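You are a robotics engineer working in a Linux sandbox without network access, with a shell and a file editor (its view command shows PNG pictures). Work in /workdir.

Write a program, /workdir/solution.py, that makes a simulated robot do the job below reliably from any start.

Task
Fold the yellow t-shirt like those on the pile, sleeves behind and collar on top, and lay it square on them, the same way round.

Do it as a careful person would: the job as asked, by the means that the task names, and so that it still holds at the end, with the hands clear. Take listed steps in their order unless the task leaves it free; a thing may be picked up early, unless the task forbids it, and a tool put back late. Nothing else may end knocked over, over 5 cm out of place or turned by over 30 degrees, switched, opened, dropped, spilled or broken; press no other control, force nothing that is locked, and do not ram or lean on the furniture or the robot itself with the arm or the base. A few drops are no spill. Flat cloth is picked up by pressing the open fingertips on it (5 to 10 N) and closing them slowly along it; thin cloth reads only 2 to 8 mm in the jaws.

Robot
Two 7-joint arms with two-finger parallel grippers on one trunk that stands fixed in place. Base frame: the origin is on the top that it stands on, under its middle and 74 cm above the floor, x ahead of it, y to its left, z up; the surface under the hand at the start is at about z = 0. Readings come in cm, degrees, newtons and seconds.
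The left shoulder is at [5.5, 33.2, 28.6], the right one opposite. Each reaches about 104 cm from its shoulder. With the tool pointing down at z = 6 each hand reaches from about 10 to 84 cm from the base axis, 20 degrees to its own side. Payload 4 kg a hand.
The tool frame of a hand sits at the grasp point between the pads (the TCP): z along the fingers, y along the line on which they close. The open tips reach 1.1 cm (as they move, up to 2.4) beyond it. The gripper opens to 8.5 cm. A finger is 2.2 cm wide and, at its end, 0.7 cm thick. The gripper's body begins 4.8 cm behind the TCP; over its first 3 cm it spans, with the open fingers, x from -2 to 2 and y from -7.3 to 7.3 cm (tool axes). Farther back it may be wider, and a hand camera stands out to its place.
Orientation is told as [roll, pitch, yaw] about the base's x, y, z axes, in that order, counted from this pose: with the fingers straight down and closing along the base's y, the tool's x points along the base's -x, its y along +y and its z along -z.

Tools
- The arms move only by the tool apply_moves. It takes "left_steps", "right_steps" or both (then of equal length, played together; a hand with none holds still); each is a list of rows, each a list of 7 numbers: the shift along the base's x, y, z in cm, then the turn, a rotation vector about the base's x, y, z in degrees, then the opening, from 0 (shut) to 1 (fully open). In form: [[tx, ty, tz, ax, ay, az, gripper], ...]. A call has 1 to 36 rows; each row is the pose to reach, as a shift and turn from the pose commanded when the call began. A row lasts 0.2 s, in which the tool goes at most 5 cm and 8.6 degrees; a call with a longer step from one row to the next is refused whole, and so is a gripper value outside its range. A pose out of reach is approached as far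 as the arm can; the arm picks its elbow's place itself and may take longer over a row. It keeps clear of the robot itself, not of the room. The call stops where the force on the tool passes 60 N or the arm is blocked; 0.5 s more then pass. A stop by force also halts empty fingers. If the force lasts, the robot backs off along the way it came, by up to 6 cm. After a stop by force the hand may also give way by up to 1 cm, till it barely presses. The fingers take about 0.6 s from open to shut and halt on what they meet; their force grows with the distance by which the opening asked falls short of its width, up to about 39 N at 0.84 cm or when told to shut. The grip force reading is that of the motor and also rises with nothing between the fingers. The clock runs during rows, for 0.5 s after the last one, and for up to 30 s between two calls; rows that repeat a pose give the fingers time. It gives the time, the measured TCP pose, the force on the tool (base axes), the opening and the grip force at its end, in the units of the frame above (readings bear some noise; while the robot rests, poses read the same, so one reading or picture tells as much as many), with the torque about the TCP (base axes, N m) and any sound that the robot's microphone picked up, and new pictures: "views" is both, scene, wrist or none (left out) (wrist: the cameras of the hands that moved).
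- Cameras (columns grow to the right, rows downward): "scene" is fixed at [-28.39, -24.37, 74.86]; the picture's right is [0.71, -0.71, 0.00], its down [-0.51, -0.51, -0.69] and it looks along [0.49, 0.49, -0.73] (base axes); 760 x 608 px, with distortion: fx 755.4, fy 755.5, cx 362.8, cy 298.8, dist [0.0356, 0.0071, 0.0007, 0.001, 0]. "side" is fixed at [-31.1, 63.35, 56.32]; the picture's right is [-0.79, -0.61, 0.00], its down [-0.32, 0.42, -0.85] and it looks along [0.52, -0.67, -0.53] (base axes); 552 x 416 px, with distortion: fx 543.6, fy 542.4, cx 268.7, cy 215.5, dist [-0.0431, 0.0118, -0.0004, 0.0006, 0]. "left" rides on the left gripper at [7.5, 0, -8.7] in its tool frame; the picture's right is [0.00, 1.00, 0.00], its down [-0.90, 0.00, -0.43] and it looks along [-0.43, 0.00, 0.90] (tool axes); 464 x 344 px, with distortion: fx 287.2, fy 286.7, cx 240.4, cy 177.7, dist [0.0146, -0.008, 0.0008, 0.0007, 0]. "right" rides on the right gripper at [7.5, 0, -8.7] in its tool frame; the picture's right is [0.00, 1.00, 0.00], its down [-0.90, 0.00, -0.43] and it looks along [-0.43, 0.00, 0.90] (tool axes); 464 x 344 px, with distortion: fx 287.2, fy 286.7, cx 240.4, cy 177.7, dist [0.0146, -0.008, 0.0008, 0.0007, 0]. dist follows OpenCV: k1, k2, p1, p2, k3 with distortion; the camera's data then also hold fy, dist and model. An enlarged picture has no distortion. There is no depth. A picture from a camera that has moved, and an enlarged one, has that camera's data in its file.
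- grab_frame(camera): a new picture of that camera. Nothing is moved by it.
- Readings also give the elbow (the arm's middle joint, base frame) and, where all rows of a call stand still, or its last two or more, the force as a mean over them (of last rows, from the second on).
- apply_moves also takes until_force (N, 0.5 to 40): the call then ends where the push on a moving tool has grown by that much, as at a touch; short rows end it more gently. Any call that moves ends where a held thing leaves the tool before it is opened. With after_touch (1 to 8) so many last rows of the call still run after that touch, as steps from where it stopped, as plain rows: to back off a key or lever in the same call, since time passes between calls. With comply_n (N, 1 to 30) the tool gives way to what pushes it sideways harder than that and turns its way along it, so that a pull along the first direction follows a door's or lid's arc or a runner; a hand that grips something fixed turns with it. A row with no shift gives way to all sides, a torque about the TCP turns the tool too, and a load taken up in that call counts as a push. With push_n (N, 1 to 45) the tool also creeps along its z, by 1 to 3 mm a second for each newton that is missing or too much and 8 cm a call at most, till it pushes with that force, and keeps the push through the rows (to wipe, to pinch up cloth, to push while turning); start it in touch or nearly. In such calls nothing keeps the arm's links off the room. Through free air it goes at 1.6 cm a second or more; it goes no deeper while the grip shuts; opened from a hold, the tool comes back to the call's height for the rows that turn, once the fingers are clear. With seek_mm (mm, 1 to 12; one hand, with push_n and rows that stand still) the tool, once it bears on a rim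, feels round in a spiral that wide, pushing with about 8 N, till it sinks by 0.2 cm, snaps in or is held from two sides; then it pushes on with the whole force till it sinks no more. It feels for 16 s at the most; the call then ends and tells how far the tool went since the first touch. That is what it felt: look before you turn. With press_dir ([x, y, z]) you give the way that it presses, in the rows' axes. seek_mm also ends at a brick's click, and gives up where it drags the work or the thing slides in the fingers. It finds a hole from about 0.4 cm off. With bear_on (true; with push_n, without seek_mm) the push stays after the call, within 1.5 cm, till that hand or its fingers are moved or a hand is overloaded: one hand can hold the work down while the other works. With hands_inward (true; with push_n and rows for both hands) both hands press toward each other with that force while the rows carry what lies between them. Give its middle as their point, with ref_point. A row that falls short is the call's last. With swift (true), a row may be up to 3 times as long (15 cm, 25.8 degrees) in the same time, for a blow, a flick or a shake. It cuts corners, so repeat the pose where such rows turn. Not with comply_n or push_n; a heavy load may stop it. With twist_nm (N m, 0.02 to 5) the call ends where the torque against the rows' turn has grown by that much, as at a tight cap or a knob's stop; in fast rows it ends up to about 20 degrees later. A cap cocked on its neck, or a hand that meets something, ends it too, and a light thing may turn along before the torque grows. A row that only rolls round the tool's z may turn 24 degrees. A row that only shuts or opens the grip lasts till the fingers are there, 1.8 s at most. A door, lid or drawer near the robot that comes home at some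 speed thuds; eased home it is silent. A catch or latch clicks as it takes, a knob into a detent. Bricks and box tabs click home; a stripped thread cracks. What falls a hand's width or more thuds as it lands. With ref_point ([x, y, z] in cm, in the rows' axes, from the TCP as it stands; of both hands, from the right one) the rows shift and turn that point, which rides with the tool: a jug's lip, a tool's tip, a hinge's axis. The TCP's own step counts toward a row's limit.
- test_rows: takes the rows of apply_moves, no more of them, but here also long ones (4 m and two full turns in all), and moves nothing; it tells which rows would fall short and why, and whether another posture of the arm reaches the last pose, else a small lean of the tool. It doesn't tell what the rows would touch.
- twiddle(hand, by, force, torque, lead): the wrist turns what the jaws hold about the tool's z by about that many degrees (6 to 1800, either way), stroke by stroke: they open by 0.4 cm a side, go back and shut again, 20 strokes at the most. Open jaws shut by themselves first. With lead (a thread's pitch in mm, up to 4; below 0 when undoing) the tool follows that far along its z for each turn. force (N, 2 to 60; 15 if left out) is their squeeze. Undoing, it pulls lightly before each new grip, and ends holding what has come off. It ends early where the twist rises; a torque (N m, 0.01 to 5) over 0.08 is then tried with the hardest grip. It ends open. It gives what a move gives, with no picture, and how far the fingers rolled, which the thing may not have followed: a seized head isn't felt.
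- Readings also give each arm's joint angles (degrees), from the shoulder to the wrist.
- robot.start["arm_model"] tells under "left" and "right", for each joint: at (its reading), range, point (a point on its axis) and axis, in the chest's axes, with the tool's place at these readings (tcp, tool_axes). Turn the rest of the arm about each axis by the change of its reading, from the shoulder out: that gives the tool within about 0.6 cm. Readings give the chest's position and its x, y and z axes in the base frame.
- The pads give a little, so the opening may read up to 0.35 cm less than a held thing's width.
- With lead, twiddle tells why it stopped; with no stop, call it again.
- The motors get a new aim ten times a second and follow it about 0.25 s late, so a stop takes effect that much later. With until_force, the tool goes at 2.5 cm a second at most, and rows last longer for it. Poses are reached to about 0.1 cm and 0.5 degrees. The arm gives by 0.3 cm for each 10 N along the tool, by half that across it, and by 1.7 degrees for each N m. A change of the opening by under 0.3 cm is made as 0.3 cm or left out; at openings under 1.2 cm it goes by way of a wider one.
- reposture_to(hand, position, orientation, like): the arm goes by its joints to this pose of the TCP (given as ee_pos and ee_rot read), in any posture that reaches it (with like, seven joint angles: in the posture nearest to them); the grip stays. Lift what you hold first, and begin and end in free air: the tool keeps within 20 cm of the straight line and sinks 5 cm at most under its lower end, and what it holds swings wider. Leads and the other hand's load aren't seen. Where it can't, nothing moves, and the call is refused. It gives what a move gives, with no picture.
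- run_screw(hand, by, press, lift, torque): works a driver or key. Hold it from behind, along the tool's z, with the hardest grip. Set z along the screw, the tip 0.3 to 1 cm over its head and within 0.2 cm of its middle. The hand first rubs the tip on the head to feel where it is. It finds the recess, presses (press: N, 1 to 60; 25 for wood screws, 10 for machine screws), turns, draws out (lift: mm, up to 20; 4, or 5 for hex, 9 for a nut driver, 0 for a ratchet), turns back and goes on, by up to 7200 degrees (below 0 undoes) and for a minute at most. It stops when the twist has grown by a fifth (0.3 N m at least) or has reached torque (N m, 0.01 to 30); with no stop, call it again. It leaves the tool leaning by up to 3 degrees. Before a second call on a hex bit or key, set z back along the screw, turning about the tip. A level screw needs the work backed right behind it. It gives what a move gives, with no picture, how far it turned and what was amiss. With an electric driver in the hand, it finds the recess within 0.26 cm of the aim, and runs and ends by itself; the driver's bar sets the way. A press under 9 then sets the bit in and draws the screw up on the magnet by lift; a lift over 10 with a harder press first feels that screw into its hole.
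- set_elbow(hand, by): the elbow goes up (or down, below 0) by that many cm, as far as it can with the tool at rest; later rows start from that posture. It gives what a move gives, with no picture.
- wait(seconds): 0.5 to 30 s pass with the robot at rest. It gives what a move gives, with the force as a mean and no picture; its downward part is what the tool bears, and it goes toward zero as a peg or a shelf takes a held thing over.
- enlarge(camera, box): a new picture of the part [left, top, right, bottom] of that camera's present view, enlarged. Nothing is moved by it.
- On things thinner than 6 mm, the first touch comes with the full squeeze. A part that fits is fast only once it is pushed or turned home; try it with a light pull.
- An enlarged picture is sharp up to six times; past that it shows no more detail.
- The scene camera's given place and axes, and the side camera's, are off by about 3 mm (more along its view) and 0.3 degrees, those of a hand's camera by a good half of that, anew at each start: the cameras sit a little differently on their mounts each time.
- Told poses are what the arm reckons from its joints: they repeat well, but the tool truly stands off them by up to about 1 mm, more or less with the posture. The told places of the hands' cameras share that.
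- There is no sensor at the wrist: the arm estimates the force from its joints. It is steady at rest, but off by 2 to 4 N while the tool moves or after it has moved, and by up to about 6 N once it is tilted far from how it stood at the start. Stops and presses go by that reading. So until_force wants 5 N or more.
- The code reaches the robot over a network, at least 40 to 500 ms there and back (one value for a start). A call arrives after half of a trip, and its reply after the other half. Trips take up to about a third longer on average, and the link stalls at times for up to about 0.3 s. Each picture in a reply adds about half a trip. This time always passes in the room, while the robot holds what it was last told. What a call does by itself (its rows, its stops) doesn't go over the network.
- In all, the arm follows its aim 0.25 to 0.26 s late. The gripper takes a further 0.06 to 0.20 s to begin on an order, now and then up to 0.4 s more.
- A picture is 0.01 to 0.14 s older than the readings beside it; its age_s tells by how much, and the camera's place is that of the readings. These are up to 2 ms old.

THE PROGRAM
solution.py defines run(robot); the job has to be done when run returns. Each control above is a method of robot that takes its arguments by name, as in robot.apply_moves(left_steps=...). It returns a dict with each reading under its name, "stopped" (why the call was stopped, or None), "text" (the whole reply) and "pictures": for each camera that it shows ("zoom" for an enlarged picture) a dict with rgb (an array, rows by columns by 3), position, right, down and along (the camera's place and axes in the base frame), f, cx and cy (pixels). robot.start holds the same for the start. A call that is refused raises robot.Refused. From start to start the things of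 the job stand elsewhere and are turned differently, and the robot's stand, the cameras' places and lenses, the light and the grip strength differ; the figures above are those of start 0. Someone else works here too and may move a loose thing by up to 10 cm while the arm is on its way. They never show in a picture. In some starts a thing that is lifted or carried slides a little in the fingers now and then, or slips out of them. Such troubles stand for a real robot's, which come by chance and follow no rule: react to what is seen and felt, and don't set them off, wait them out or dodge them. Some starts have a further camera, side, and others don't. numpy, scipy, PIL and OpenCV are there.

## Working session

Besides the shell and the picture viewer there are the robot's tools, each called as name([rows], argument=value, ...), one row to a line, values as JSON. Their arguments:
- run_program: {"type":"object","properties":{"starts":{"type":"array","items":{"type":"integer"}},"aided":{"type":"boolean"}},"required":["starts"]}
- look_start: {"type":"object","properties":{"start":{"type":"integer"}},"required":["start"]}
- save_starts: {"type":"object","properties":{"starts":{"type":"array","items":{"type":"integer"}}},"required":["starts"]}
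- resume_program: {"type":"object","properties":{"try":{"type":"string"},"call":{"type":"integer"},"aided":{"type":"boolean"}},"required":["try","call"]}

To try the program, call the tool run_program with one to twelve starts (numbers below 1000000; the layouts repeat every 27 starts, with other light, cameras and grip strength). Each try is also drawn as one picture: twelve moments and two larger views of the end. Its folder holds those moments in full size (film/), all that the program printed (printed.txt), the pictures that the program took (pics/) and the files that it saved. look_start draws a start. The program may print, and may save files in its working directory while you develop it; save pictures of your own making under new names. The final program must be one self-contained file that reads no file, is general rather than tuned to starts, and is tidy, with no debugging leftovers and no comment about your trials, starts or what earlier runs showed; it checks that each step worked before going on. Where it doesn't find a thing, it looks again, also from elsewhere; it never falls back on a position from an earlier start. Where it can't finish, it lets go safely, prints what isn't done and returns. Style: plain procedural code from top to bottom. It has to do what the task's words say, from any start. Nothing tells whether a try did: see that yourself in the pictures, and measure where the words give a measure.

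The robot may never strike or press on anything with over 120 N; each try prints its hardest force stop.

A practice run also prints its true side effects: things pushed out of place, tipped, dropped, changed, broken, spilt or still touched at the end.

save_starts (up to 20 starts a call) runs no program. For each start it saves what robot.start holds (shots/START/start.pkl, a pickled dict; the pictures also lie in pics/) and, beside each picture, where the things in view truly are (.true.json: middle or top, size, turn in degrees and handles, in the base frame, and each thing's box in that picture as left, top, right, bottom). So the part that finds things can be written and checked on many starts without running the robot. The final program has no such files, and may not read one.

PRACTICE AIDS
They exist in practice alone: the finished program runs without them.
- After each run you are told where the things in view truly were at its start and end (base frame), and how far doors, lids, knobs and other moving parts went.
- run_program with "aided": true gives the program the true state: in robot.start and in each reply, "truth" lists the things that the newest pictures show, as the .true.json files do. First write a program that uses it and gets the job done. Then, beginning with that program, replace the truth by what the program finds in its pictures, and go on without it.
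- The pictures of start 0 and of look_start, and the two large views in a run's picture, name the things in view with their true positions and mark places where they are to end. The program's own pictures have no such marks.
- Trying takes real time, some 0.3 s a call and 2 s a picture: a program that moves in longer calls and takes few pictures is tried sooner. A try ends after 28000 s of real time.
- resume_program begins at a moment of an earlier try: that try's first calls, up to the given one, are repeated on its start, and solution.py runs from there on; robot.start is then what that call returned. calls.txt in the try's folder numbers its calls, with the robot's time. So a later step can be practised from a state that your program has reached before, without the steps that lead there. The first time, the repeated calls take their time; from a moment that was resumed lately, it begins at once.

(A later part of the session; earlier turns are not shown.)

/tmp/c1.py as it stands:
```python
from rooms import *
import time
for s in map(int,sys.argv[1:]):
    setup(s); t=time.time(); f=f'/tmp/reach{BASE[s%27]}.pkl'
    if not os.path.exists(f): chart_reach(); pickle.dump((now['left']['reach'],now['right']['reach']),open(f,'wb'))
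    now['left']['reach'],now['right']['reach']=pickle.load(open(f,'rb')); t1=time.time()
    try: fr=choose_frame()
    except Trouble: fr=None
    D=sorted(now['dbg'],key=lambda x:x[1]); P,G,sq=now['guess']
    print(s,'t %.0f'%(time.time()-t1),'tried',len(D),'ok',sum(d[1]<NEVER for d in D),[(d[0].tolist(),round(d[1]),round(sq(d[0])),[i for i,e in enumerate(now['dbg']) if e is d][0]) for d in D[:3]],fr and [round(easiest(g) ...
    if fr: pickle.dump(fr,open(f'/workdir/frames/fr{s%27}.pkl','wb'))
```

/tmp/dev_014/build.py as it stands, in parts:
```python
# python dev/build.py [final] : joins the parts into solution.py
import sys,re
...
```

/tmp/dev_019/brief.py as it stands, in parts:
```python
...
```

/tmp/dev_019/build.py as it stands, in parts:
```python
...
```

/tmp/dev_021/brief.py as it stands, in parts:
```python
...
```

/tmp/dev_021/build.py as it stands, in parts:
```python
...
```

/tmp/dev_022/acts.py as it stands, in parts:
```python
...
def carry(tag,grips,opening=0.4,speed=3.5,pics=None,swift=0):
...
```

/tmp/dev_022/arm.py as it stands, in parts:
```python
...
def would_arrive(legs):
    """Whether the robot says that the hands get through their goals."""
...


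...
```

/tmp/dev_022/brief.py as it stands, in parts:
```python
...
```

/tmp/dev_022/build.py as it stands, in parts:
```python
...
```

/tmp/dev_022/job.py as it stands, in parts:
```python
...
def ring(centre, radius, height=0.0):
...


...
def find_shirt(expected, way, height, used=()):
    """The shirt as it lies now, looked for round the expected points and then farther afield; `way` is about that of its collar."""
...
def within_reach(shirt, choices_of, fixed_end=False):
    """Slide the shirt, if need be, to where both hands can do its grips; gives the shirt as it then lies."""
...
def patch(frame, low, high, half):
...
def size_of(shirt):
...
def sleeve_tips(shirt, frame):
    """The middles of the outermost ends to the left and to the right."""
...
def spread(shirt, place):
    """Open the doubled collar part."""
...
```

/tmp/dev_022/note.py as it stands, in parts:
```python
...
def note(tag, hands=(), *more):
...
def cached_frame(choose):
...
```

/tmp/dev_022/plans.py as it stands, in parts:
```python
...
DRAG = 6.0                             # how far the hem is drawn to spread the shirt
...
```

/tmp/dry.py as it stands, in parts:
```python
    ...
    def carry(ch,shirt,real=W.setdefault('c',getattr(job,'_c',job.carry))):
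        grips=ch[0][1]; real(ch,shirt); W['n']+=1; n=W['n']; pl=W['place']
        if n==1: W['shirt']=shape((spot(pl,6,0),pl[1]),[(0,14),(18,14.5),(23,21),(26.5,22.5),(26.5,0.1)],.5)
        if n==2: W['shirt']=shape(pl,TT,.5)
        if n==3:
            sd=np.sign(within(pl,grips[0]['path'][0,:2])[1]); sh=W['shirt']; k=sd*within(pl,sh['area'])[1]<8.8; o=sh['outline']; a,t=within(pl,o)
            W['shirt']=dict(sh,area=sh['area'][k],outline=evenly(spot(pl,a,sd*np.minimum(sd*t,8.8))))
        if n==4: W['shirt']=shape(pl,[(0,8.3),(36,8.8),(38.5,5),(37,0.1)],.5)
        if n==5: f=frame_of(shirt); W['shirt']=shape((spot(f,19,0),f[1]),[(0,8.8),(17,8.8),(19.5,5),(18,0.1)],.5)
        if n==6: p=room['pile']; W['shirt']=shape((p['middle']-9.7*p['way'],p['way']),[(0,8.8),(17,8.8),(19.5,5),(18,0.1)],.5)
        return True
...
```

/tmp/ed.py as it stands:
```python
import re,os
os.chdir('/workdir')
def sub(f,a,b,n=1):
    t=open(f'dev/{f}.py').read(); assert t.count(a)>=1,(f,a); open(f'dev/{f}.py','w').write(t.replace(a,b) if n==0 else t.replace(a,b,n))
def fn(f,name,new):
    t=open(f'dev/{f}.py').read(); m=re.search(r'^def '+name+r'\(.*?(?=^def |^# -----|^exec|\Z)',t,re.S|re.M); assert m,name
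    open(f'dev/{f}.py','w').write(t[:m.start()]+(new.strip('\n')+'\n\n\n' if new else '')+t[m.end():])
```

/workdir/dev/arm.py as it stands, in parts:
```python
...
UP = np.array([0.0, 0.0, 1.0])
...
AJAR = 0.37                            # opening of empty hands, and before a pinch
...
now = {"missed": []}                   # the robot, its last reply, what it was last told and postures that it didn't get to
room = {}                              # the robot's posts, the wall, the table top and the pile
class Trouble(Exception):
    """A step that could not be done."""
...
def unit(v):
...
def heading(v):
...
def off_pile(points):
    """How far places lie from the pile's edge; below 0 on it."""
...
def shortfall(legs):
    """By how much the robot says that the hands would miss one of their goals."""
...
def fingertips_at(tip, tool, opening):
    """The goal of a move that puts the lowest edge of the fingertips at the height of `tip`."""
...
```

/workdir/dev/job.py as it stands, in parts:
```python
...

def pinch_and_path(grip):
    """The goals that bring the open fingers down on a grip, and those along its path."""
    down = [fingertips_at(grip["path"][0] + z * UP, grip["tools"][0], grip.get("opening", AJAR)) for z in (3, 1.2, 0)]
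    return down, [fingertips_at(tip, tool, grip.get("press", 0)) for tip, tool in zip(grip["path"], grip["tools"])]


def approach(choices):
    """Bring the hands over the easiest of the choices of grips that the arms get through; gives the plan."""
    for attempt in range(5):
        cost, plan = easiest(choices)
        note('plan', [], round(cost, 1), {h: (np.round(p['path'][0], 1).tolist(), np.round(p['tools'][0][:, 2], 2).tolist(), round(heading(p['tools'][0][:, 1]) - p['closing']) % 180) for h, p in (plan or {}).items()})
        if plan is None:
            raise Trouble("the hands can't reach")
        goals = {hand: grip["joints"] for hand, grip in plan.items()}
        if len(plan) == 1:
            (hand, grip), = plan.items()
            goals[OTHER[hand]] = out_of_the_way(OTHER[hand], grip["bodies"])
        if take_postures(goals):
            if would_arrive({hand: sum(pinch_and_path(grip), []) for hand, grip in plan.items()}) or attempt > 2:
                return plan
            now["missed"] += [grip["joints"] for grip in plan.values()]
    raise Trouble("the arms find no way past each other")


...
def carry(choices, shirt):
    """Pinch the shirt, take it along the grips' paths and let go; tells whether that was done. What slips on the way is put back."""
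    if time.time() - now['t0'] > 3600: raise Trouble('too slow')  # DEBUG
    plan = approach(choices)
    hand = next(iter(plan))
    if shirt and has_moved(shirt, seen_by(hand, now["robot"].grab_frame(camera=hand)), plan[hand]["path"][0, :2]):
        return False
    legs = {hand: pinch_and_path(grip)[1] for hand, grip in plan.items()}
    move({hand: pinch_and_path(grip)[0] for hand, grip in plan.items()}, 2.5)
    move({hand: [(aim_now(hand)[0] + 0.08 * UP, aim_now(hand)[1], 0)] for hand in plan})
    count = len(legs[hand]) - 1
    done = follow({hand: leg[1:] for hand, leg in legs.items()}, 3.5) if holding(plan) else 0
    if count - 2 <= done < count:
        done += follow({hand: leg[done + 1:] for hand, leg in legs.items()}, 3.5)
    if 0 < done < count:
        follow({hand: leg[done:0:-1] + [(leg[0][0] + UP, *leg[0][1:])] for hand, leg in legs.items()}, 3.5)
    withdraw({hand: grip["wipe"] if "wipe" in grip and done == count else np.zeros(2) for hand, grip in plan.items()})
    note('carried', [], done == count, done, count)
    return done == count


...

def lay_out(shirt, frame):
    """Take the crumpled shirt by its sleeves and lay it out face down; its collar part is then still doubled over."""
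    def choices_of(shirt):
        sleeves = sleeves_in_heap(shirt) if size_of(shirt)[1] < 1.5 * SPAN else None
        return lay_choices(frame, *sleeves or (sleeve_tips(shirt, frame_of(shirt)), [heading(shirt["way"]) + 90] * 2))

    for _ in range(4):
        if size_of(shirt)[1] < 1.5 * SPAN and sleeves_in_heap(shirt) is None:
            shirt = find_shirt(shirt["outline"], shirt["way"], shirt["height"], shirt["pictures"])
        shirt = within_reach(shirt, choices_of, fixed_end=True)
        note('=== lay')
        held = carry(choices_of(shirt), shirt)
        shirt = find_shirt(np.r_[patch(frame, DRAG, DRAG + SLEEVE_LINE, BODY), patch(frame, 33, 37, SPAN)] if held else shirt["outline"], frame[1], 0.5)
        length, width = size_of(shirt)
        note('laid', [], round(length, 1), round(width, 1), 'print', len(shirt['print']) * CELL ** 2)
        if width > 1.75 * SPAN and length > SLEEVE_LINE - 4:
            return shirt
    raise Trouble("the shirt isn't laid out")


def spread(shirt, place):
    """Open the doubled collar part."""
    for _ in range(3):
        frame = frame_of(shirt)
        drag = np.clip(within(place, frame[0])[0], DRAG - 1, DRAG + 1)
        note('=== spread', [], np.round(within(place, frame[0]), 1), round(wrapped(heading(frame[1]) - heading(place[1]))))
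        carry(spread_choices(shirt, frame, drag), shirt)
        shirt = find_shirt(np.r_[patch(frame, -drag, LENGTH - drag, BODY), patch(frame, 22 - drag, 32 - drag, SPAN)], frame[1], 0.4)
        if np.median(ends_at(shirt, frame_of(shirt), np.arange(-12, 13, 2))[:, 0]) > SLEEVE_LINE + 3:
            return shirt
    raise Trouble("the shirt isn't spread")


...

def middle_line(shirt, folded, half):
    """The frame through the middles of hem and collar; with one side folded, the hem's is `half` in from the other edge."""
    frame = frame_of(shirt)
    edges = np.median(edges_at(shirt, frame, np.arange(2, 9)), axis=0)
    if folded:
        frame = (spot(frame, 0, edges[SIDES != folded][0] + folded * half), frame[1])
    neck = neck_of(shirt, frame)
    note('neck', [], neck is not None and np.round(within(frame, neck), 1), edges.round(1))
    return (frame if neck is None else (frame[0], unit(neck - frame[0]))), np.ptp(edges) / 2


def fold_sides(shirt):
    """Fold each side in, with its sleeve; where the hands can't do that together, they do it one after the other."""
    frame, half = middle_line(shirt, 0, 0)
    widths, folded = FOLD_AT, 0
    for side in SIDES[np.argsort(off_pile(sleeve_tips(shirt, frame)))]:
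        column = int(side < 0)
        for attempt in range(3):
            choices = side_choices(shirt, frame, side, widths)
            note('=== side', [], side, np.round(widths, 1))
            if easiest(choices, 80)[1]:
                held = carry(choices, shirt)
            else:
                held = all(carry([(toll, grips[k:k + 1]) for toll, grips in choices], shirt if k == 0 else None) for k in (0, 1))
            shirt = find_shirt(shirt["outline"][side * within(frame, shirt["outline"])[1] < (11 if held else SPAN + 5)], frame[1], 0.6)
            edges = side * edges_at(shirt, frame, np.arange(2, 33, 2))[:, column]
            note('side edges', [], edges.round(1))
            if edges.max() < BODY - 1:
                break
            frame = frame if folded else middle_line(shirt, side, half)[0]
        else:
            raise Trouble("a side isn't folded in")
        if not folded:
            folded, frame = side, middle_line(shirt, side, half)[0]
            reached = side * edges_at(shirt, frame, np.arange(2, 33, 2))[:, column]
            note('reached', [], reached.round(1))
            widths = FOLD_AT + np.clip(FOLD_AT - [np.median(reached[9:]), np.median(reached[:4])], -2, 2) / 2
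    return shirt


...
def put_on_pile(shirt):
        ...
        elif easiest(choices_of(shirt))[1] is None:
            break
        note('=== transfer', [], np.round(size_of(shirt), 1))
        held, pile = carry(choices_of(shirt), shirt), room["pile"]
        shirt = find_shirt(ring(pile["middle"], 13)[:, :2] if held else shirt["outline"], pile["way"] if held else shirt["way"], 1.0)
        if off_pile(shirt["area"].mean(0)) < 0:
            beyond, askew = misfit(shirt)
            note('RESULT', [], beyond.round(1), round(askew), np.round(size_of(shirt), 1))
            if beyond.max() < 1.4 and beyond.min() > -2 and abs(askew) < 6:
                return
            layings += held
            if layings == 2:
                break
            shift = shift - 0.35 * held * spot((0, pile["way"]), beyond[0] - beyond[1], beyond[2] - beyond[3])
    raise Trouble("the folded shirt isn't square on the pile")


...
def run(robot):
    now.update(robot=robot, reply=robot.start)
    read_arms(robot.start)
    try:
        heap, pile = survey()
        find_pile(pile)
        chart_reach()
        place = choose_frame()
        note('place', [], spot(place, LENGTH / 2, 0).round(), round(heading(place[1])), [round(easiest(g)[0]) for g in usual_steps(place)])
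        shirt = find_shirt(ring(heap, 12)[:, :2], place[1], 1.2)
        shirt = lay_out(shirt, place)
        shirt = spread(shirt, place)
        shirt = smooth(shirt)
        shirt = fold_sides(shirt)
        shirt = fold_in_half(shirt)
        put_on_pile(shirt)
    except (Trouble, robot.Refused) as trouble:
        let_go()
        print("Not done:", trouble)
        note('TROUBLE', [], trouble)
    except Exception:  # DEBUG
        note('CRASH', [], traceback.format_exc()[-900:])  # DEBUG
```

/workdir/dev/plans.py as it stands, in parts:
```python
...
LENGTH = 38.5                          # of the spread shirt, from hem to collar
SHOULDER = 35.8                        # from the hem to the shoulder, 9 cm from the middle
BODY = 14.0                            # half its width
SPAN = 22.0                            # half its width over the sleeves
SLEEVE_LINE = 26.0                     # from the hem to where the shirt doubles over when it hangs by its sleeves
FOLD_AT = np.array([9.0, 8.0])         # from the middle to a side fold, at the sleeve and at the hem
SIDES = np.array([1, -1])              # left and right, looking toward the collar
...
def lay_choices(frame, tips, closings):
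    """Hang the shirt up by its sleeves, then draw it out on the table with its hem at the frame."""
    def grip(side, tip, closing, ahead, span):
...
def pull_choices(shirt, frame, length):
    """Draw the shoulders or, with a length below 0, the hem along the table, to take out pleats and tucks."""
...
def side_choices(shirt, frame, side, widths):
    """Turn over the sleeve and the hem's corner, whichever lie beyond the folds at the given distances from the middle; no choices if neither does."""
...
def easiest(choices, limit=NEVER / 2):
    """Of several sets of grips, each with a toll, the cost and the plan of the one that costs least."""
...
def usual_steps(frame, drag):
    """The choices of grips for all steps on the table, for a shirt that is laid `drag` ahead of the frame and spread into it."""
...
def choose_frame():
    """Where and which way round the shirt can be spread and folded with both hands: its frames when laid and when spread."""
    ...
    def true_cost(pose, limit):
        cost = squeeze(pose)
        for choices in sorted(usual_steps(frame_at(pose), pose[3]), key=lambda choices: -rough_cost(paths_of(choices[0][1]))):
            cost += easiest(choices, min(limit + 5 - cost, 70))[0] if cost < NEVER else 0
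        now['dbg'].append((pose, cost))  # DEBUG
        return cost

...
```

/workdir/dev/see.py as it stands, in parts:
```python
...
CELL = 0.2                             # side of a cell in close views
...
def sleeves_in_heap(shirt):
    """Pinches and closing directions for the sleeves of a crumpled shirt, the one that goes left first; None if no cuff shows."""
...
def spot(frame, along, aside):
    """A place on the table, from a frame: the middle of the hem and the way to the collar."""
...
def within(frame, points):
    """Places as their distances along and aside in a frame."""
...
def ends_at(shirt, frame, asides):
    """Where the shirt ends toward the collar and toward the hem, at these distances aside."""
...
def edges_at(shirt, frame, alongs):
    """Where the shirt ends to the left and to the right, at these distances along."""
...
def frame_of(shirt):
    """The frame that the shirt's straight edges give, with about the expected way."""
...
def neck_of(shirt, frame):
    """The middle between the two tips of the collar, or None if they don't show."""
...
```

```bash
cd /workdir; cat > /tmp/e25.py <<'E'
import sys; sys.path.insert(0,'/tmp')
from ed import *
sub('plans','min(limit + 5 - cost, 70))[0] if cost','min(limit + 5 - cost, 95))[0] if cost')
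fn('job','pinch_and_path','''
def pinch_and_path(grip):
    """The goals that bring the open fingers down on a grip, and those along its path, with its pause for the cloth to hang still."""
    down = [fingertips_at(grip["path"][0] + z * UP, grip["tools"][0], grip.get("opening", AJAR)) for z in (3, 1.2, 0)]
    return down, [fingertips_at(tip, tool, grip.get("press", 0)) for k, (tip, tool) in enumerate(zip(grip["path"], grip["tools"]))
                  for _ in range(6 if k == grip.get("pause") else 1)]
''')
sub('job','''            if would_arrive({hand: sum(pinch_and_path(grip), []) for hand, grip in plan.items()}) or attempt > 2:
                return plan
            now["missed"] += [grip["joints"] for grip in plan.values()]
    raise Trouble("the arms find no way past each other")''','''            if shortfall({hand: sum(pinch_and_path(grip), []) for hand, grip in plan.items()}) < 0.5 + attempt:
                return plan
            now["missed"] += [grip["joints"] for grip in plan.values()]
            tried = [id(grip["path"]) for grip in plan.values()]
            choices = [(toll + 15 * (id(grips[0]["path"]) in tried), grips) for toll, grips in choices]
    raise Trouble("the arms find no way to the shirt")''')
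sub('job',"> 3600: raise","> 4200: raise")
fn('job','lay_out','''
def lay_out(shirt, frame):
    """Take the shirt by its sleeves and lay it out face down; its collar part is then still doubled over."""
    def choices_of(shirt):
        sleeves = sleeves_in_heap(shirt) if size_of(shirt)[1] < 1.5 * SPAN else None
        return lay_choices(frame, *sleeves or (sleeve_tips(shirt, frame_of(shirt)), [heading(shirt["way"]) + 90] * 2))

    for _ in range(4):
        if size_of(shirt)[1] < 1.5 * SPAN and sleeves_in_heap(shirt) is None:
            shirt = find_shirt(shirt["outline"], shirt["way"], shirt["height"], shirt["pictures"])
        shirt = within_reach(shirt, choices_of, fixed_end=True)
        note('=== lay', [], now.get('cuff'))
        held = carry(choices_of(shirt), shirt)
        shirt = find_shirt(np.r_[patch(frame, 0, SLEEVE_LINE, BODY), patch(frame, 26, 29, SPAN)] if held else shirt["outline"], frame[1], 0.5)
        length, width = size_of(shirt)
        note('laid', [], round(length, 1), round(width, 1), 'print', round(len(shirt['print']) * CELL ** 2), np.round(within(frame, frame_of(shirt)[0]), 1))
        if width > 1.75 * SPAN and length > SLEEVE_LINE - 4:
            return shirt
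    raise Trouble("the shirt isn't laid out")
''')
sub('job','drag = np.clip(within(place, frame[0])[0], DRAG - 1, DRAG + 1)','drag = np.clip(within(place, frame[0])[0], 5.5, 11)')
fn('job','smooth','''
def shoulders_lack(shirt):
    """By how much the shirt is too short at its two shoulders."""
    return SHOULDER - ends_at(shirt, frame_of(shirt), 9 * SIDES)[:, 0]


def is_tucked(shirt):
    return neck_of(shirt, frame_of(shirt)) is None or shoulders_lack(shirt).max() > 2.5


def smooth(shirt, place):
    """Pull out pleats and tucks, which show in the outline, by drawing the shirt to and fro about its place."""
    for attempt in range(4):
        frame, lack = frame_of(shirt), shoulders_lack(shirt).mean()
        ahead = within(place, frame[0])[0]
        note('spread size', [], np.round(size_of(shirt), 1), shoulders_lack(shirt).round(1), neck_of(shirt, frame) is not None, 'ahead', round(ahead, 1))
        lengths = [-6] * (is_tucked(shirt) and ahead > -2) + [max(lack + 1.2, -ahead)] * bool(lack > 1 + attempt / 2 or ahead < -2.5)
        lengths = [length for length in lengths if easiest(pull_choices(shirt, frame, length), 30 + 10 * max(lack, 1))[1]]
        if not lengths:
            break
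        note('=== pull', [], round(lengths[0], 1))
        carry(pull_choices(shirt, frame, lengths[0]), shirt)
        shirt = find_shirt(np.r_[shirt["outline"], shirt["outline"] + lengths[0] * frame[1]], frame[1], 0.4)
    return shirt


def flatten(shirt):
    """Lay the crumpled shirt out flat and face down, once more if it doesn't come smooth."""
    for _ in range(2):
        shirt = smooth(spread(lay_out(shirt, room["laid"]), room["place"]), room["place"])
        note('flat size', [], np.round(size_of(shirt), 1), shoulders_lack(shirt).round(1), is_tucked(shirt))
        if not is_tucked(shirt):
            break
    if shoulders_lack(shirt).mean() > 4 or len(shirt["print"]) * CELL ** 2 > 25:
        raise Trouble("the shirt doesn't lie smooth and face down")
    return shirt
''')
sub('job','return neck_of(shirt, frame_of(shirt)) is None or shoulders_lack(shirt).max() > 2.5','return neck_of(shirt, frame_of(shirt)) is None or bool(shoulders_lack(shirt).max() > 2.5)')
sub('job','(is_tucked(shirt) and ahead > -2)','bool(is_tucked(shirt) and ahead > -2)')
fn('job','middle_line','''
def middle_line(shirt, side, half):
    """The frame through the middles of hem and collar; the hem's is `half` in from the edge opposite to the side."""
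    frame = frame_of(shirt)
    edge = np.median(edges_at(shirt, frame, np.arange(2, 9))[:, int(side > 0)])
    frame = (spot(frame, 0, edge + side * half), frame[1])
    neck = neck_of(shirt, frame)
    note('neck', [], neck is not None and np.round(within(frame, neck), 1))
    return frame if neck is None else (frame[0], unit(neck - frame[0]))
''')
fn('job','fold_sides','''
def fold_sides(shirt):
    """Fold each side in, with its sleeve; where the hands can't do that together, they do it one after the other."""
    widths, half = FOLD_AT, np.ptp(np.median(edges_at(shirt, frame_of(shirt), np.arange(2, 9)), axis=0)) / 2
    for side in SIDES[np.argsort(off_pile(sleeve_tips(shirt, frame_of(shirt))))]:
        for attempt in range(4):
            frame = middle_line(shirt, side, half)
            reached = side * edges_at(shirt, frame, np.arange(2, 33, 2))[:, int(side < 0)]
            choices = side_choices(shirt, frame, side, widths)
            if attempt: note('reached', [], reached.round(1))  # DEBUG
            if not choices:
                break
            if attempt == 3:
                raise Trouble("a side isn't folded in")
            note('=== side', [], side, np.round(widths, 1), len(choices[0][1]))
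            if easiest(choices, 80)[1]:
                held = carry(choices, shirt)
            else:
                held = all(carry([(toll, grips[k:k + 1]) for toll, grips in choices], shirt if k == 0 else None) for k in range(len(choices[0][1])))
            shirt = find_shirt(shirt["outline"][side * within(frame, shirt["outline"])[1] < (11 if held else SPAN + 5)], frame[1], 0.6)
        half = np.median(reached[:4])
        widths = FOLD_AT + np.clip(FOLD_AT - [np.median(reached[9:]), half], -2, 2) / 2
    return shirt
''')
sub('job','''            if beyond.max() < 1.4 and beyond.min() > -2 and abs(askew) < 6:
                return
            layings += held
            if layings == 2:
                break
            shift = shift - 0.35 * held * spot((0, pile["way"]), beyond[0] - beyond[1], beyond[2] - beyond[3])''','''            offset = spot((0, pile["way"]), beyond[0] - beyond[1], beyond[2] - beyond[3]) / 2
            if np.abs(beyond).max() < 1.9 and np.abs(beyond[::2] + beyond[1::2]).max() < 2.5 and abs(askew) < 6:
                return
            layings += held
            if layings == 2 or np.linalg.norm(offset) < 0.5 and abs(askew) < 3:
                break
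            shift = shift - 0.7 * held * offset''')
sub('job','''        place = choose_frame()
        note('place', [], spot(place, LENGTH / 2, 0).round(), round(heading(place[1])), [round(easiest(g)[0]) for g in usual_steps(place)])
        shirt = find_shirt(ring(heap, 12)[:, :2], place[1], 1.2)
        shirt = lay_out(shirt, place)
        shirt = spread(shirt, place)
        shirt = smooth(shirt)
''','''        #FINAL laid, place = choose_frame()
        laid, place = cached_frame(choose_frame)  # DEBUG
        note('place', [], spot(place, LENGTH / 2, 0).round(), round(heading(place[1])), round(within(place, laid[0])[0], 1), [round(easiest(g)[0]) for g in usual_steps(place, within(place, laid[0])[0])])
        shirt = find_shirt(ring(heap, 12)[:, :2], place[1], 1.2)
        shirt = flatten(shirt, laid, place)
''')
sub('job','def flatten(shirt):','def flatten(shirt, laid, place):')
sub('job','smooth(spread(lay_out(shirt, room["laid"]), room["place"]), room["place"])','smooth(spread(lay_out(shirt, laid), place), place)')
E
python /tmp/e25.py; cd /tmp; cat c1a.txt | tail -2; export OMP_NUM_THREADS=1 OPENBLAS_NUM_THREADS=1; (timeout 570 python c1.py 6 11 26 4 > c1a.txt 2>&1 &); timeout 570 python c1.py 22 24 8 18; cat c1a.txt
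```

```text
5 t 47 tried 24 ok 1 [([31.0, 9.0, 172.5, 6.0], 28, 0, 0), ([29.0, 17.0, 30.0, 6.0], 1000, 0, 21), ([33.0, 15.0, 0.0, 6.0], 1014, 0, 8)] [4, 3, 12, 2, 7]
18 t 272 tried 200 ok 5 [([-19.0, -21.0, 322.5, 6.0], 104, 3, 15), ([-21.0, -27.0, 345.0, 6.0], 123, 4, 5), ([-21.0, -25.0, 337.5, 6.0], 123, 3, 11)] [14, 38, 14, 19, 17]
22 t 42 tried 200 ok 1 [([-15.0, -23.0, 322.5, 9.5], 275, 36, 149), ([-15.0, -27.0, 90.0, 6.0], 1000, 0, 8), ([-15.0, -33.0, 262.5, 6.0], 1000, 0, 117)] [88, 56, 40, 23, 32]
24 t 76 tried 52 ok 7 [([-29.0, 21.0, 45.0, 6.0], 46, 1, 5), ([-25.0, 19.0, 52.5, 9.5], 49, 2, 32), ([-27.0, 23.0, 60.0, 9.5], 49, 2, 47)] [8, 6, 9, 12, 11]
8 t 54 tried 52 ok 7 [([-29.0, 21.0, 45.0, 6.0], 46, 1, 5), ([-25.0, 19.0, 52.5, 9.5], 49, 2, 31), ([-27.0, 23.0, 60.0, 9.5], 49, 2, 47)] [8, 6, 9, 12, 11]
18 t 157 tried 200 ok 5 [([-19.0, -21.0, 322.5, 6.0], 104, 3, 15), ([-21.0, -27.0, 345.0, 6.0], 123, 4, 5), ([-21.0, -25.0, 337.5, 6.0], 123, 3, 11)] [14, 38, 14, 19, 17]
6 t 116 tried 155 ok 4 [([25.0, -3.0, 52.5, 9.5], 85, 13, 19), ([25.0, -1.0, 60.0, 6.0], 87, 7, 37), ([23.0, -3.0, 60.0, 6.0], 93, 3, 0)] [20, 10, 11, 23, 9]
11 t 82 tried 153 ok 5 [([25.0, -3.0, 60.0, 6.0], 85, 18, 19), ([25.0, -3.0, 52.5, 9.5], 86, 14, 20), ([25.0, -1.0, 60.0, 6.0], 89, 8, 28)] [18, 12, 8, 14, 16]
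26 t 93 tried 193 ok 2 [([25.0, -3.0, 52.5, 9.5], 96, 21, 34), ([23.0, -3.0, 60.0, 6.0], 102, 11, 0), ([23.0, 7.0, 307.5, 6.0], 1000, 0, 121)] [21, 9, 11, 23, 10]
d 200 ok 5 [([-19.0, -21.0, 322.5, 6.0], 104, 3, 15), ([-21.0, -27.0, 345.0, 6.0], 123, 4, 5), ([-21.0, -25.0, 337.5, 6.0], 123, 3, 11)] [14, 38, 14, 19, 17]
```

```bash
cd /tmp; export OMP_NUM_THREADS=1 OPENBLAS_NUM_THREADS=1; sed -i "s/pl=W\['place'\]/pl=W['place'][1]/; s/shape((spot(pl,6,0),pl\[1\]),/shape(W['place'][0],/" dry.py; (timeout 500 python dry.py 2 12 0 > d1.txt 2>&1 &); timeout 500 python dry.py 24 18 6 | cut -c1-600; sleep 5; cut -c1-600 d1.txt
```

```text
24 24 25s 137 hops 
     slide plan 8.2 2.0 [-19.  13.   0.] [-21.  27. 120.] 7.6 | plan 1.6 | plan 6.3 | plan 7.5 | plan 10.8 | plan 11.4 | plan 9.4 | slide plan 44.2 7.4 [-23.  27.   0.] [-19.  23. 165.] 12.1 | plan 3.0 | slide plan 32.1 6.3 [-19.  23.   0.] [-19.  17.  15.] 11.2 | plan 1.2 | plan 25.9 | RESULT [-0.1  0.4  0.2  0.2] 0 [19.4 17.7]
18 18 44s 92 hops 
     slide plan 33.1 4.3 [ -7. -15.   0.] [-25. -19. -15.] 3.1 | plan 2.1 | slide plan 32.7 3.2 [-25. -19.   0.] [-25. -17. -15.] 15.4 | plan 0.6 | plan 29.3 | plan 14.5 | plan 18.0 | plan 16.3 | plan 14.1 | slide plan 12.9 5.9 [-12. -27.   0.] [-26.   5.  30.] 2.2 | plan 4.8 | plan 6.4 | RESULT [-0.1  0.3  0.2  0.2] 0 [19.4 17.7]
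6 6 14s 47 hops 
     slide plan 9.0 3.2 [ 10. -14.   0.] [ 40.   4. 165.] 1.6 | plan 0.6 | plan 6.6 | plan 29.1 | plan 9.2 | plan 24.3 | plan 10.7 | slide plan 9.3 5.8 [31.  4.  0.] [  29.   -4. -165.] 1.7 | plan 0.3 | plan 3.5 | RESULT [0.1 0.5 0.3 0.4] 0 [19.3 17.7]
2 2 14s 56 hops 
     slide plan 10.2 3.7 [ 12. -13.   0.] [  42.    1. -195.] 1.9 | plan 2.0 | plan 6.9 | plan 29.3 | plan 9.9 | plan 24.3 | plan 10.8 | slide plan 10.1 5.6 [31.  4.  0.] [ 19.  -8. 180.] 2.7 | plan 0.2 | plan 5.2 | RESULT [0.1 0.6 0.4 0.3] 0 [19.4 17.8]
12 12 15s 50 hops 
     slide plan 12.3 3.0 [ 12. -14.   0.] [24. -2.  0.] 1.6 | plan 0.4 | plan 9.0 | plan 12.3 | plan 4.9 | plan 29.0 | slide plan 25.8 0.4 [25.  1.  0.] [21. -1. 15.] 1.6 | plan 0.2 | plan 25.5 | plan 10.6 | RESULT [0.1 0.4 0.4 0.3] 0 [19.3 17.8]
0 0 15s 129 hops 
     slide plan 8.9 2.3 [-15.  10.   0.] [-25.  28. 135.] 3.0 | plan 2.4 | plan 6.5 | plan 7.1 | plan 10.8 | plan 11.4 | plan 9.4 | slide plan 34.3 7.8 [-23.  27.   0.] [-21.  21. 165.] 13.1 | plan 2.4 | plan 26.5 | RESULT [0.  0.4 0.2 0.2] 0 [19.4 17.7]
```

```bash
cd /workdir; python dev/build.py
```

```text
1534 lines
```

run_program(starts=[621,623,625,627,629,632,633,634,639,643,645,647], aided=true)

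```text
start 621: the program ran to its end; ended at 886 s after 302 calls; force stops 0; side effects: none; picture: runs/023_start621/film.png
truly, at the start (base frame, cm): yellow t-shirt middle [-14.4, 10.9, 2.3], its own corners (two of the hem, then the upper outer ends) [[-19.4, 3.3, 0.2], [-10.3, 4.0, 1.5], [-4.3, 8.4, 1.1], [-23.9, 15.8, 0.1]], the middle of its top edge [-4.3, 16.0, 1.4], 24% lying open; folded white t-shirt middle [24.2, -2.7, 3.0], turned -53.0 degrees; folded teal t-shirt middle [24.3, -2.1, 1.0], turned -55.0 degrees
truly, at the end (base frame, cm): yellow t-shirt middle [24.1, -1.7, 5.3], its own corners (two of the hem, then the upper outer ends) [[24.8, 6.1, 4.4], [32.0, -4.3, 4.5], [31.3, 2.0, 4.9], [24.0, 1.3, 5.3]], the middle of its top edge [31.1, 6.8, 1.9], 32% lying open; folded white t-shirt middle [24.6, -2.4, 3.0], turned -49.0 degrees; folded teal t-shirt middle [24.3, -2.0, 1.0], turned -55.0 degrees

start 623: the program ran to its end; ended at 484 s after 190 calls; force stops 0; side effects: none; picture: runs/023_start623/film.png
truly, at the start (base frame, cm): yellow t-shirt middle [12.6, -12.8, 2.3], its own corners (two of the hem, then the upper outer ends) [[6.7, -19.7, 0.2], [15.9, -20.2, 1.5], [22.4, -16.4, 1.1], [3.7, -6.8, 0.1]], the middle of its top edge [23.1, -8.9, 1.4], 24% lying open; folded white t-shirt middle [41.9, -21.6, 3.0], turned -34.0 degrees; folded teal t-shirt middle [41.5, -20.6, 1.0], turned -37.0 degrees
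truly, at the end (base frame, cm): yellow t-shirt middle [41.8, -22.5, 5.6], its own corners (two of the hem, then the upper outer ends) [[39.8, -14.5, 5.1], [48.0, -19.3, 4.7], [42.3, -19.8, 4.6], [47.2, -21.6, 7.1]], the middle of its top edge [47.3, -12.7, 3.6], 30% lying open; folded white t-shirt middle [41.9, -21.6, 3.0], turned -34.0 degrees; folded teal t-shirt middle [41.5, -20.6, 1.0], turned -37.0 degrees

start 625: the program ran to its end; ended at 564 s after 207 calls; force stops 0; side effects: none; picture: runs/023_start625/film.png
truly, at the start (base frame, cm): yellow t-shirt middle [10.9, -12.7, 2.3], its own corners (two of the hem, then the upper outer ends) [[5.4, -20.0, 0.2], [14.5, -19.9, 1.5], [20.8, -15.8, 1.1], [1.7, -7.2, 0.1]], the middle of its top edge [21.2, -8.3, 1.4], 24% lying open; folded white t-shirt middle [43.1, -23.8, 3.0], turned -11.0 degrees; folded teal t-shirt middle [42.8, -23.5, 1.0], turned -13.0 degrees
truly, at the end (base frame, cm): yellow t-shirt middle [43.1, -24.1, 5.2], its own corners (two of the hem, then the upper outer ends) [[34.0, -15.3, 2.0], [53.8, -19.6, 3.8], [42.2, -22.3, 4.6], [46.2, -20.5, 6.0]], the middle of its top edge [45.7, -13.5, 3.2], 34% lying open; folded white t-shirt middle [43.1, -23.8, 3.0], turned -11.0 degrees; folded teal t-shirt middle [42.8, -23.5, 1.0], turned -13.0 degrees

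start 627: the program ran to its end; ended at 512 s after 197 calls; force stops 0; side effects: none; picture: runs/023_start627/film.png
truly, at the start (base frame, cm): yellow t-shirt middle [9.9, -13.3, 2.3], its own corners (two of the hem, then the upper outer ends) [[5.0, -21.0, 0.2], [14.1, -20.2, 1.5], [20.1, -15.7, 1.1], [0.3, -8.6, 0.1]], the middle of its top edge [19.9, -8.1, 1.4], 24% lying open; folded white t-shirt middle [41.2, -22.5, 3.0], turned -26.0 degrees; folded teal t-shirt middle [40.6, -21.5, 1.0], turned -29.0 degrees
truly, at the end (base frame, cm): yellow t-shirt middle [40.7, -23.6, 5.5], its own corners (two of the hem, then the upper outer ends) [[35.6, -17.3, 4.2], [48.3, -21.2, 4.9], [41.9, -19.0, 4.4], [45.8, -21.1, 5.8]], the middle of its top edge [44.1, -12.8, 4.2], 32% lying open; folded white t-shirt middle [41.2, -22.5, 3.0], turned -26.0 degrees; folded teal t-shirt middle [40.6, -21.5, 1.0], turned -29.0 degrees

start 629: the program ran to its end; ended at 739 s after 280 calls; force stops 0; side effects: none; picture: runs/023_start629/film.png
truly, at the start (base frame, cm): yellow t-shirt middle [-10.2, 11.3, 2.3], its own corners (two of the hem, then the upper outer ends) [[-16.1, 4.4, 0.2], [-7.0, 4.0, 1.5], [-0.5, 7.7, 1.1], [-19.2, 17.3, 0.1]], the middle of its top edge [0.3, 15.2, 1.4], 24% lying open; folded white t-shirt middle [28.2, -8.2, 3.0], turned -41.0 degrees; folded teal t-shirt middle [28.1, -7.3, 1.0], turned -43.0 degrees
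truly, at the end (base frame, cm): yellow t-shirt middle [26.0, -10.6, 5.1], its own corners (two of the hem, then the upper outer ends) [[26.4, -3.0, 4.3], [30.8, -12.2, 4.5], [26.8, -7.0, 4.6], [33.0, -11.0, 5.5]], the middle of its top edge [33.4, -0.2, 4.2], 30% lying open; folded white t-shirt middle [28.2, -7.4, 3.0], turned -36.0 degrees; folded teal t-shirt middle [28.1, -7.2, 1.0], turned -43.0 degrees

start 632: the program ran to its end; ended at 456 s after 174 calls; force stops 0; side effects: none; picture: runs/023_start632/film.png
truly, at the start (base frame, cm): yellow t-shirt middle [5.7, -13.9, 2.3], its own corners (two of the hem, then the upper outer ends) [[1.5, -21.9, 0.2], [10.5, -20.4, 1.5], [16.0, -15.4, 1.1], [-4.3, -10.0, 0.1]], the middle of its top edge [15.2, -7.9, 1.4], 24% lying open; folded white t-shirt middle [42.2, -21.5, 3.0], turned -42.0 degrees; folded teal t-shirt middle [42.3, -20.7, 1.0], turned -45.0 degrees
truly, at the end (base frame, cm): yellow t-shirt middle [42.2, -21.5, 5.5], its own corners (two of the hem, then the upper outer ends) [[41.3, -12.2, 4.6], [49.9, -20.4, 5.1], [45.5, -21.8, 4.9], [44.4, -21.6, 6.3]], the middle of its top edge [49.8, -14.0, 2.9], 30% lying open; folded white t-shirt middle [42.2, -21.5, 3.0], turned -42.0 degrees; folded teal t-shirt middle [42.3, -20.7, 1.0], turned -45.0 degrees

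start 633: the program ran to its end; ended at 658 s after 263 calls; force stops 0; side effects: none; picture: runs/023_start633/film.png
truly, at the start (base frame, cm): yellow t-shirt middle [12.7, -13.3, 2.3], its own corners (two of the hem, then the upper outer ends) [[7.2, -20.6, 0.2], [16.3, -20.5, 1.5], [22.6, -16.4, 1.1], [3.4, -7.9, 0.1]], the middle of its top edge [23.0, -8.9, 1.4], 24% lying open; folded white t-shirt middle [36.6, -18.2, 3.0], turned -77.0 degrees; folded teal t-shirt middle [36.4, -17.8, 1.0], turned -80.0 degrees
truly, at the end (base frame, cm): yellow t-shirt middle [34.6, -17.7, 3.8], its own corners (two of the hem, then the upper outer ends) [[36.5, -36.6, 0.2], [49.3, -28.1, 0.2], [46.3, -4.8, 0.6], [29.9, -11.3, 5.8]], the middle of its top edge [26.5, -5.2, 1.0], 49% lying open; folded white t-shirt middle [36.8, -18.5, 3.0], turned -76.0 degrees; folded teal t-shirt middle [36.4, -17.9, 1.0], turned -79.0 degrees
Not done: the folded shirt isn't square on the pile

start 634: the program ran to its end; ended at 526 s after 182 calls; force stops 0; side effects: none; picture: runs/023_start634/film.png
truly, at the start (base frame, cm): yellow t-shirt middle [9.5, -13.9, 2.3], its own corners (two of the hem, then the upper outer ends) [[4.9, -21.7, 0.2], [13.9, -20.6, 1.5], [19.7, -15.9, 1.1], [-0.3, -9.5, 0.1]], the middle of its top edge [19.3, -8.4, 1.4], 24% lying open; folded white t-shirt middle [47.4, -24.7, 3.0], turned -39.0 degrees; folded teal t-shirt middle [47.2, -23.8, 1.0], turned -41.0 degrees
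truly, at the end (base frame, cm): yellow t-shirt middle [47.8, -25.0, 5.5], its own corners (two of the hem, then the upper outer ends) [[46.8, -16.2, 4.6], [55.3, -24.0, 4.4], [47.7, -20.5, 4.7], [53.7, -21.9, 5.3]], the middle of its top edge [54.6, -16.9, 2.7], 30% lying open; folded white t-shirt middle [47.4, -24.7, 3.0], turned -39.0 degrees; folded teal t-shirt middle [47.2, -23.8, 1.0], turned -41.0 degrees

start 639: the program ran to its end; ended at 686 s after 282 calls; force stops 0; side effects: none; picture: runs/023_start639/film.png
truly, at the start (base frame, cm): yellow t-shirt middle [-7.0, -15.1, 2.3], its own corners (two of the hem, then the upper outer ends) [[2.1, -14.6, 0.2], [-3.8, -7.7, 1.5], [-11.0, -5.5, 1.1], [-5.2, -25.7, 0.1]], the middle of its top edge [-17.0, -10.0, 1.4], 24% lying open
truly, at the end (base frame, cm): yellow t-shirt middle [-17.5, 26.3, 5.5], its own corners (two of the hem, then the upper outer ends) [[-24.3, 20.5, 4.2], [-24.3, 29.4, 4.7], [-20.3, 30.7, 5.7], [-20.1, 29.7, 5.2]], the middle of its top edge [-28.1, 26.2, 4.2], 28% lying open; folded white t-shirt middle [-18.7, 25.5, 3.0], turned 90.0 degrees; folded teal t-shirt middle [-19.3, 25.0, 1.0], turned 88.0 degrees

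start 643: the program ran to its end; ended at 1280 s after 428 calls; force stops 0; side effects: none; picture: runs/023_start643/film.png
truly, at the start (base frame, cm): yellow t-shirt middle [13.5, -12.7, 2.3], its own corners (two of the hem, then the upper outer ends) [[22.0, -9.5, 0.2], [14.2, -4.6, 1.5], [6.7, -4.8, 1.1], [18.4, -22.2, 0.1]], the middle of its top edge [2.4, -10.9, 1.4], 24% lying open
truly, at the end (base frame, cm): yellow t-shirt middle [-7.9, -25.7, 0.6], its own corners (two of the hem, then the upper outer ends) [[-15.5, -19.6, 1.6], [9.1, -14.0, 0.2], [-11.7, -5.9, 0.7], [-14.3, -47.3, 0.2]], the middle of its top edge [-21.9, -26.8, 0.2], 62% lying open
Not done: the shirt isn't spread

start 645: the program ran to its end; ended at 691 s after 253 calls; force stops 0; side effects: none; picture: runs/023_start645/film.png
truly, at the start (base frame, cm): yellow t-shirt middle [-18.5, 13.4, 2.3], its own corners (two of the hem, then the upper outer ends) [[-23.4, 5.7, 0.2], [-14.3, 6.5, 1.5], [-8.3, 11.2, 1.1], [-28.2, 18.0, 0.1]], the middle of its top edge [-8.6, 18.7, 1.4], 24% lying open; folded white t-shirt middle [23.2, -0.1, 3.0], turned -55.0 degrees; folded teal t-shirt middle [23.2, 0.5, 1.0], turned -58.0 degrees
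truly, at the end (base frame, cm): yellow t-shirt middle [24.5, -1.7, 5.4], its own corners (two of the hem, then the upper outer ends) [[21.9, 9.4, 4.2], [31.8, -3.6, 4.3], [26.0, 1.6, 4.2], [27.2, 4.2, 4.2]], the middle of its top edge [34.2, 2.7, 1.9], 34% lying open; folded white t-shirt middle [23.1, -0.1, 3.0], turned -56.0 degrees; folded teal t-shirt middle [23.2, 0.5, 1.0], turned -58.0 degrees
truly, parts that move: door turns from 0 (shut) to 100 (open) degrees: 0 at the start, 0 to 0 on the way, 0 at the end
Not done: the folded shirt isn't square on the pile

start 647: the program ran to its end; ended at 483 s after 174 calls; force stops 0; side effects: none; picture: runs/023_start647/film.png
truly, at the start (base frame, cm): yellow t-shirt middle [9.3, -14.6, 2.3], its own corners (two of the hem, then the upper outer ends) [[4.3, -22.2, 0.2], [13.5, -21.6, 1.5], [19.4, -17.1, 1.1], [-0.3, -9.8, 0.1]], the middle of its top edge [19.3, -9.5, 1.4], 24% lying open; folded white t-shirt middle [41.3, -21.4, 3.0], turned -49.0 degrees; folded teal t-shirt middle [41.4, -20.7, 1.0], turned -52.0 degrees
truly, at the end (base frame, cm): yellow t-shirt middle [41.6, -21.1, 5.6], its own corners (two of the hem, then the upper outer ends) [[41.7, -12.1, 4.5], [47.9, -21.4, 4.3], [43.3, -17.6, 4.4], [47.0, -20.2, 6.7]], the middle of its top edge [49.1, -14.2, 2.4], 30% lying open; folded white t-shirt middle [41.3, -21.4, 3.0], turned -49.0 degrees; folded teal t-shirt middle [41.4, -20.7, 1.0], turned -52.0 degrees
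```

```bash
cd /workdir; python dev/brief.py 023 'place|===|laid|size|stack|RESULT|TROUBLE|CRASH|carried False' | cut -c1-1300; python dev/states.py 023 '-2:' 36 300 3
```

```text
# 621 0 [2648s t=886.2] place [-29 21] 45 6.0 [8, 6, 9, 12, 11] | === lay 0.76 | laid 26.7 42.0 print 0 [1 -1] | === spread [7 -1] -3 | spread size [37.3 43.5] [-0.4 0.7] True ahead 0.4 | flat size [37.3 43.5] [-0.4 0.7] False | === side -1 [9 8] 2 | === side 1 [9.8 8.1] 2 | === half [37.4 15.5] [15.2 15.2 15.4 15.4 15.4 15.4 15.5 15.2 15.2 15.3 15.4] | stack [18.9 15.7] | === transfer [18.6 15.7] | RESULT [0.9 1.1 -1.2 0.7] -8 [21.2 17.2] | === transfer [21.2 17.2] | RESULT [1.5 -0.4 1.6 -0.2] 3 [21.2 19.3]
# 623 2 [1961s t=483.9] place [25 -3] 53 9.5 [17, 9, 11, 23, 13] | === lay 0.76 | laid 27.8 43.1 print 0 [-1.1 -1.2] | === spread [8.4 -1.2] 3 | spread size [37.1 40.5] [-0.2 1.3] True ahead 0.5 | flat size [37.1 40.5] [-0.2 1.3] False | === side -1 [9 8] 2 | === side 1 [9.4 8.3] 2 | === half [37.8 17.7] [15.4 15.9 16.3 16.9 17.3 17.6 17.7 17.7 17.6 17.8 17.2] | stack [19 18.2] | === transfer [19.4 18.1] | RESULT [0.6 -0.1 -0.6 0 ] 1 [20.7 17.9]
# 625 4 [2040s t=563.7] place [25 -3] 60 6.0 [12, 13, 8, 14, 5] | === lay 0.72 | laid 27.7 44.2 print 0 [-1.4 -1.9] | === spread [4.6 -1.9] 4 | spread size [36.5 42.7] [0.3 2.3] True ahead -0.4 | === pull 2.5 | spread size [37.5 43.4] [-1 1] True ahead 3.2 | flat size [37.5 43.4] [-1 1] False | === side -1 [9 8] 2 | === side 1 [9.1 7.8] 2 | === half [37.2 18.5] [15.6 17.3 17.9 18.3 18.5 18.4 18.3 18 17.9 18 17.1] | stack [18.9 18.8] | === transfer [18.8 19.1] | RESULT [0.7 -0.4 1 0.4] -1 [20.7 20.3]
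# 627 6 [1987s t=512.0] place [25 -3] 53 9.5 [19, 13, 11, 23, 8] | === lay 0.74 | laid 26.4 43.9 print 0 [0.4 -0.7] | === spread [9.9 -0.7] 0 | spread size [37.1 42.2] [-0 1] True ahead 0.8 | flat size [37.1 42.2] [-0 1] False | === side -1 [9 8] 2 | === side 1 [9.5 8 ] 2 | === half [38.2 18 ] [17 17.2 17.5 17.8 17.9 17.9 17.9 17.9 17.9 17.9 17.7] | stack [19.8 18.5] | === transfer [20 17.9] | RESULT [-0.3 0.5 0.5 0.1] 3 [20.2 19 ]
# 629 8 [2470s t=739.0] place [-29 21] 45 6.0 [8, 6, 9, 12, 11] | === lay 0.69 | laid 27.8 42.0 print 0 [0.8 -2.8] | === spread [6.8 -2.8] 7 | spread size [34.9 42.2] [0.4 2.8] False ahead 0.1 | === pull -6 | spread size [30.5 43.3] [6.1 8.3] True ahead -1.4 | === pull -6 | spread size [20.6 38 ] [16.1 17.8] False ahead -2.1 | === pull 18.2 | spread size [38.1 42.5] [-1 -0.2] True ahead 0.5 | flat size [38.1 42.5] [-1 -0.2] False | === side -1 [9 8] 2 | === side 1 [10 8.2] 2 | === half [38.2 16.5] [15 15.4 15.9 16.2 16.3 16.3 16.3 16.3 16.5 16.5 16.2] | stack [19.1 16.9] | === transfer [19.5 16.8] | RESULT [0.2 2 -0.4 -1 ] -3 [22.2 16.8] | === transfer [22.2 16.8] | carried False 0 16 | RESULT [-0.3 1.5 0.1 -1.4] 2 [21.5 16.8]
# 632 11 [1909s t=456.3] place [25 -3] 60 6.0 [18, 12, 8, 14, 19] | === lay 0.72 | laid 26.6 43.9 print 0 [-0.2 -0.1] | === spread [5.8 -0.1] -1 | spread size [37.3 42 ] [0.1 0.9] True ahead 0.5 | flat size [37.3 42 ] [0.1 0.9] False | === side -1 [9 8] 2 | === side 1 [9.3 8.3] 2 | === half [37.7 17.9] [16.4 16.9 17 17.3 17.4 17.5 17.6 17.7 17.9 18.1 17.5] | stack [18.7 18 ] | === transfer [18.8 18.6] | RESULT [0.3 -0.7 0.5 -0 ] 0 [19.6 18.9]
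# 633 12 [2453s t=658.2] place [25 1] -142 6.0 [9, 8, 50, 4, 22] | === lay 0.74 | laid 26.5 41.8 print 0 [1.5 2.3] | === spread [7.5 2.3] 0 | spread size [37.3 37.1] [-0.1 0.1] True ahead 0.3 | flat size [37.3 37.1] [-0.1 0.1] False | === side 1 [9 8] 2 | === side -1 [9 7] 2 | === half [20.7 34.1] [32.3 33.3 34.6 32.2 30.8 29.5 11.8 4.7 4.7 4.7 4.7] | stack [18.3 35.2] | === transfer [18.3 35.2] | RESULT [1.5 -1.9 5.7 5.9] 3 [20.2 30.1] | === transfer [20.2 30.1] | carried False 0 15 | RESULT [0.7 -1.8 6.2 6 ] 2 [19.4 30.6] | === transfer [19.4 30.6] | carried False 0 15 | RESULT [0.7 -1.9 6.3 6 ] 2 [19.5 30.8] | === transfer [19.5 30.8] | carried False 0 15 | RESULT [0.7 -1.8 6.3 6 ] 1 [19.2 30.9] | === transfer [19.2 30.9] | carried False 0 15 | RESULT [0.7 -1.8 6.4 6 ] 1 [19.2 30.9] | TROUBLE the folded shirt isn't square on the pile
# 634 13 [2126s t=526.0] place [25 -5] 60 6.0 [7, 7, 7, 12, 7] | === lay 0.74 | laid 26.3 44.2 print 0 [-0 -0.6] | === spread [6 -0.6] 0 | spread size [37.1 43.2] [-0.1 1 ] True ahead 0.8 | flat size [37.1 43.2] [-0.1 1 ] False | === side -1 [9 8] 2 | === side 1 [9.3 8.2] 2 | === half [38 16.4] [14 14.8 15.1 15.5 15.7 16.1 16.3 16.3 16.5 16.5 16.3] | stack [20.3 17 ] | === transfer [19.9 16.3] | RESULT [-0.3 -0.2 -0.9 0.7] -1 [19.5 18.3]
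# 639 18 [2205s t=685.4] place [-19 -21] -38 6.0 [13, 34, 12, 18, 16] | === lay 0.76 | laid 26.4 43.4 print 0 [1 -0.9] | === spread [7 -0.9] -2 | spread size [37.7 41.5] [-1.1 0.9] True ahead -0.4 | flat size [37.7 41.5] [-1.1 0.9] False | === side 1 [9 8] 2 | === side -1 [9.4 7.9] 2 | === half [36.8 17.7] [16.4 16.9 17.1 17.2 17.3 17.4 17.2 17 17.1 17.1 17.1] | stack [18.9 17.7] | === transfer [18.7 17.8] | RESULT [-0.2 -0.2 -1.2 0.2] -1 [19.8 17.3]
# 643 22 [3617s t=1280.0] place [-15 -23] -38 9.5 [92, 65, 41, 23, 32] | === lay 0.54 | laid 28.3 41.8 print 0 [0.3 -1.8] | === spread [9.8 -1.8] 6 | spread size [35.1 42.7] [1 3] True ahead 3.5 | flat size [35.1 42.7] [1 3] True | === lay 0.35 | laid 25.0 37.5 print 0 [4 -1.8] | === lay 0.29 | laid 23.2 42.6 print 0 [4.5 0.3] | === spread [14 0.3] 4 | carried False 0 10 | === spread [14 0] 4 | carried False 0 10 | === spread [13.6 0 ] 3 | carried False 0 10 | TROUBLE the shirt isn't spread
# 645 24 [2426s t=690.5] place [-29 21] 45 6.0 [8, 6, 10, 12, 11] | === lay 0.73 | laid 25.8 40.9 print 0 [4.4 -1 ] | === spread [10.4 -1 ] -5 | spread size [37.4 41.5] [-0.4 1.3] True ahead 0.3 | flat size [37.4 41.5] [-0.4 1.3] False | === side -1 [9 8] 2 | === side 1 [10 8.6] 2 | === half [38.2 15.1] [15 15 15.1 15.1 15.1 14.9 14.9 14.7 14.6 14.6 14.5] | stack [19.6 15.2] | === transfer [19.5 15.1] | RESULT [1.2 -1.6 1.6 1.2] -7 [20.3 20.8] | === transfer [20.3 20.8] | RESULT [0.3 -0.1 0.4 2.1] -1 [20.3 21.2] | TROUBLE the folded shirt isn't square on the pile
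# 647 26 [2137s t=482.4] place [25 -3] 53 9.5 [19, 9, 11, 23, 13] | === lay 0.8 | laid 26.6 43.6 print 0 [-0.1 -0.4] | === spread [9.4 -0.4] 2 | spread size [37.9 43.3] [-0.9 0.2] True ahead -0.0 | flat size [37.9 43.3] [-0.9 0.2] False | === side -1 [9 8] 2 | === side 1 [9 7.9] 2 | === half [38.9 17.3] [15.1 15.4 15.8 16.4 17 17.2 17.3 17.2 17.3 17.5 17.2] | stack [19.8 18 ] | === transfer [19.9 17.6] | RESULT [0.7 -0.7 0.2 -0.8] 2 [20.1 18 ]
```

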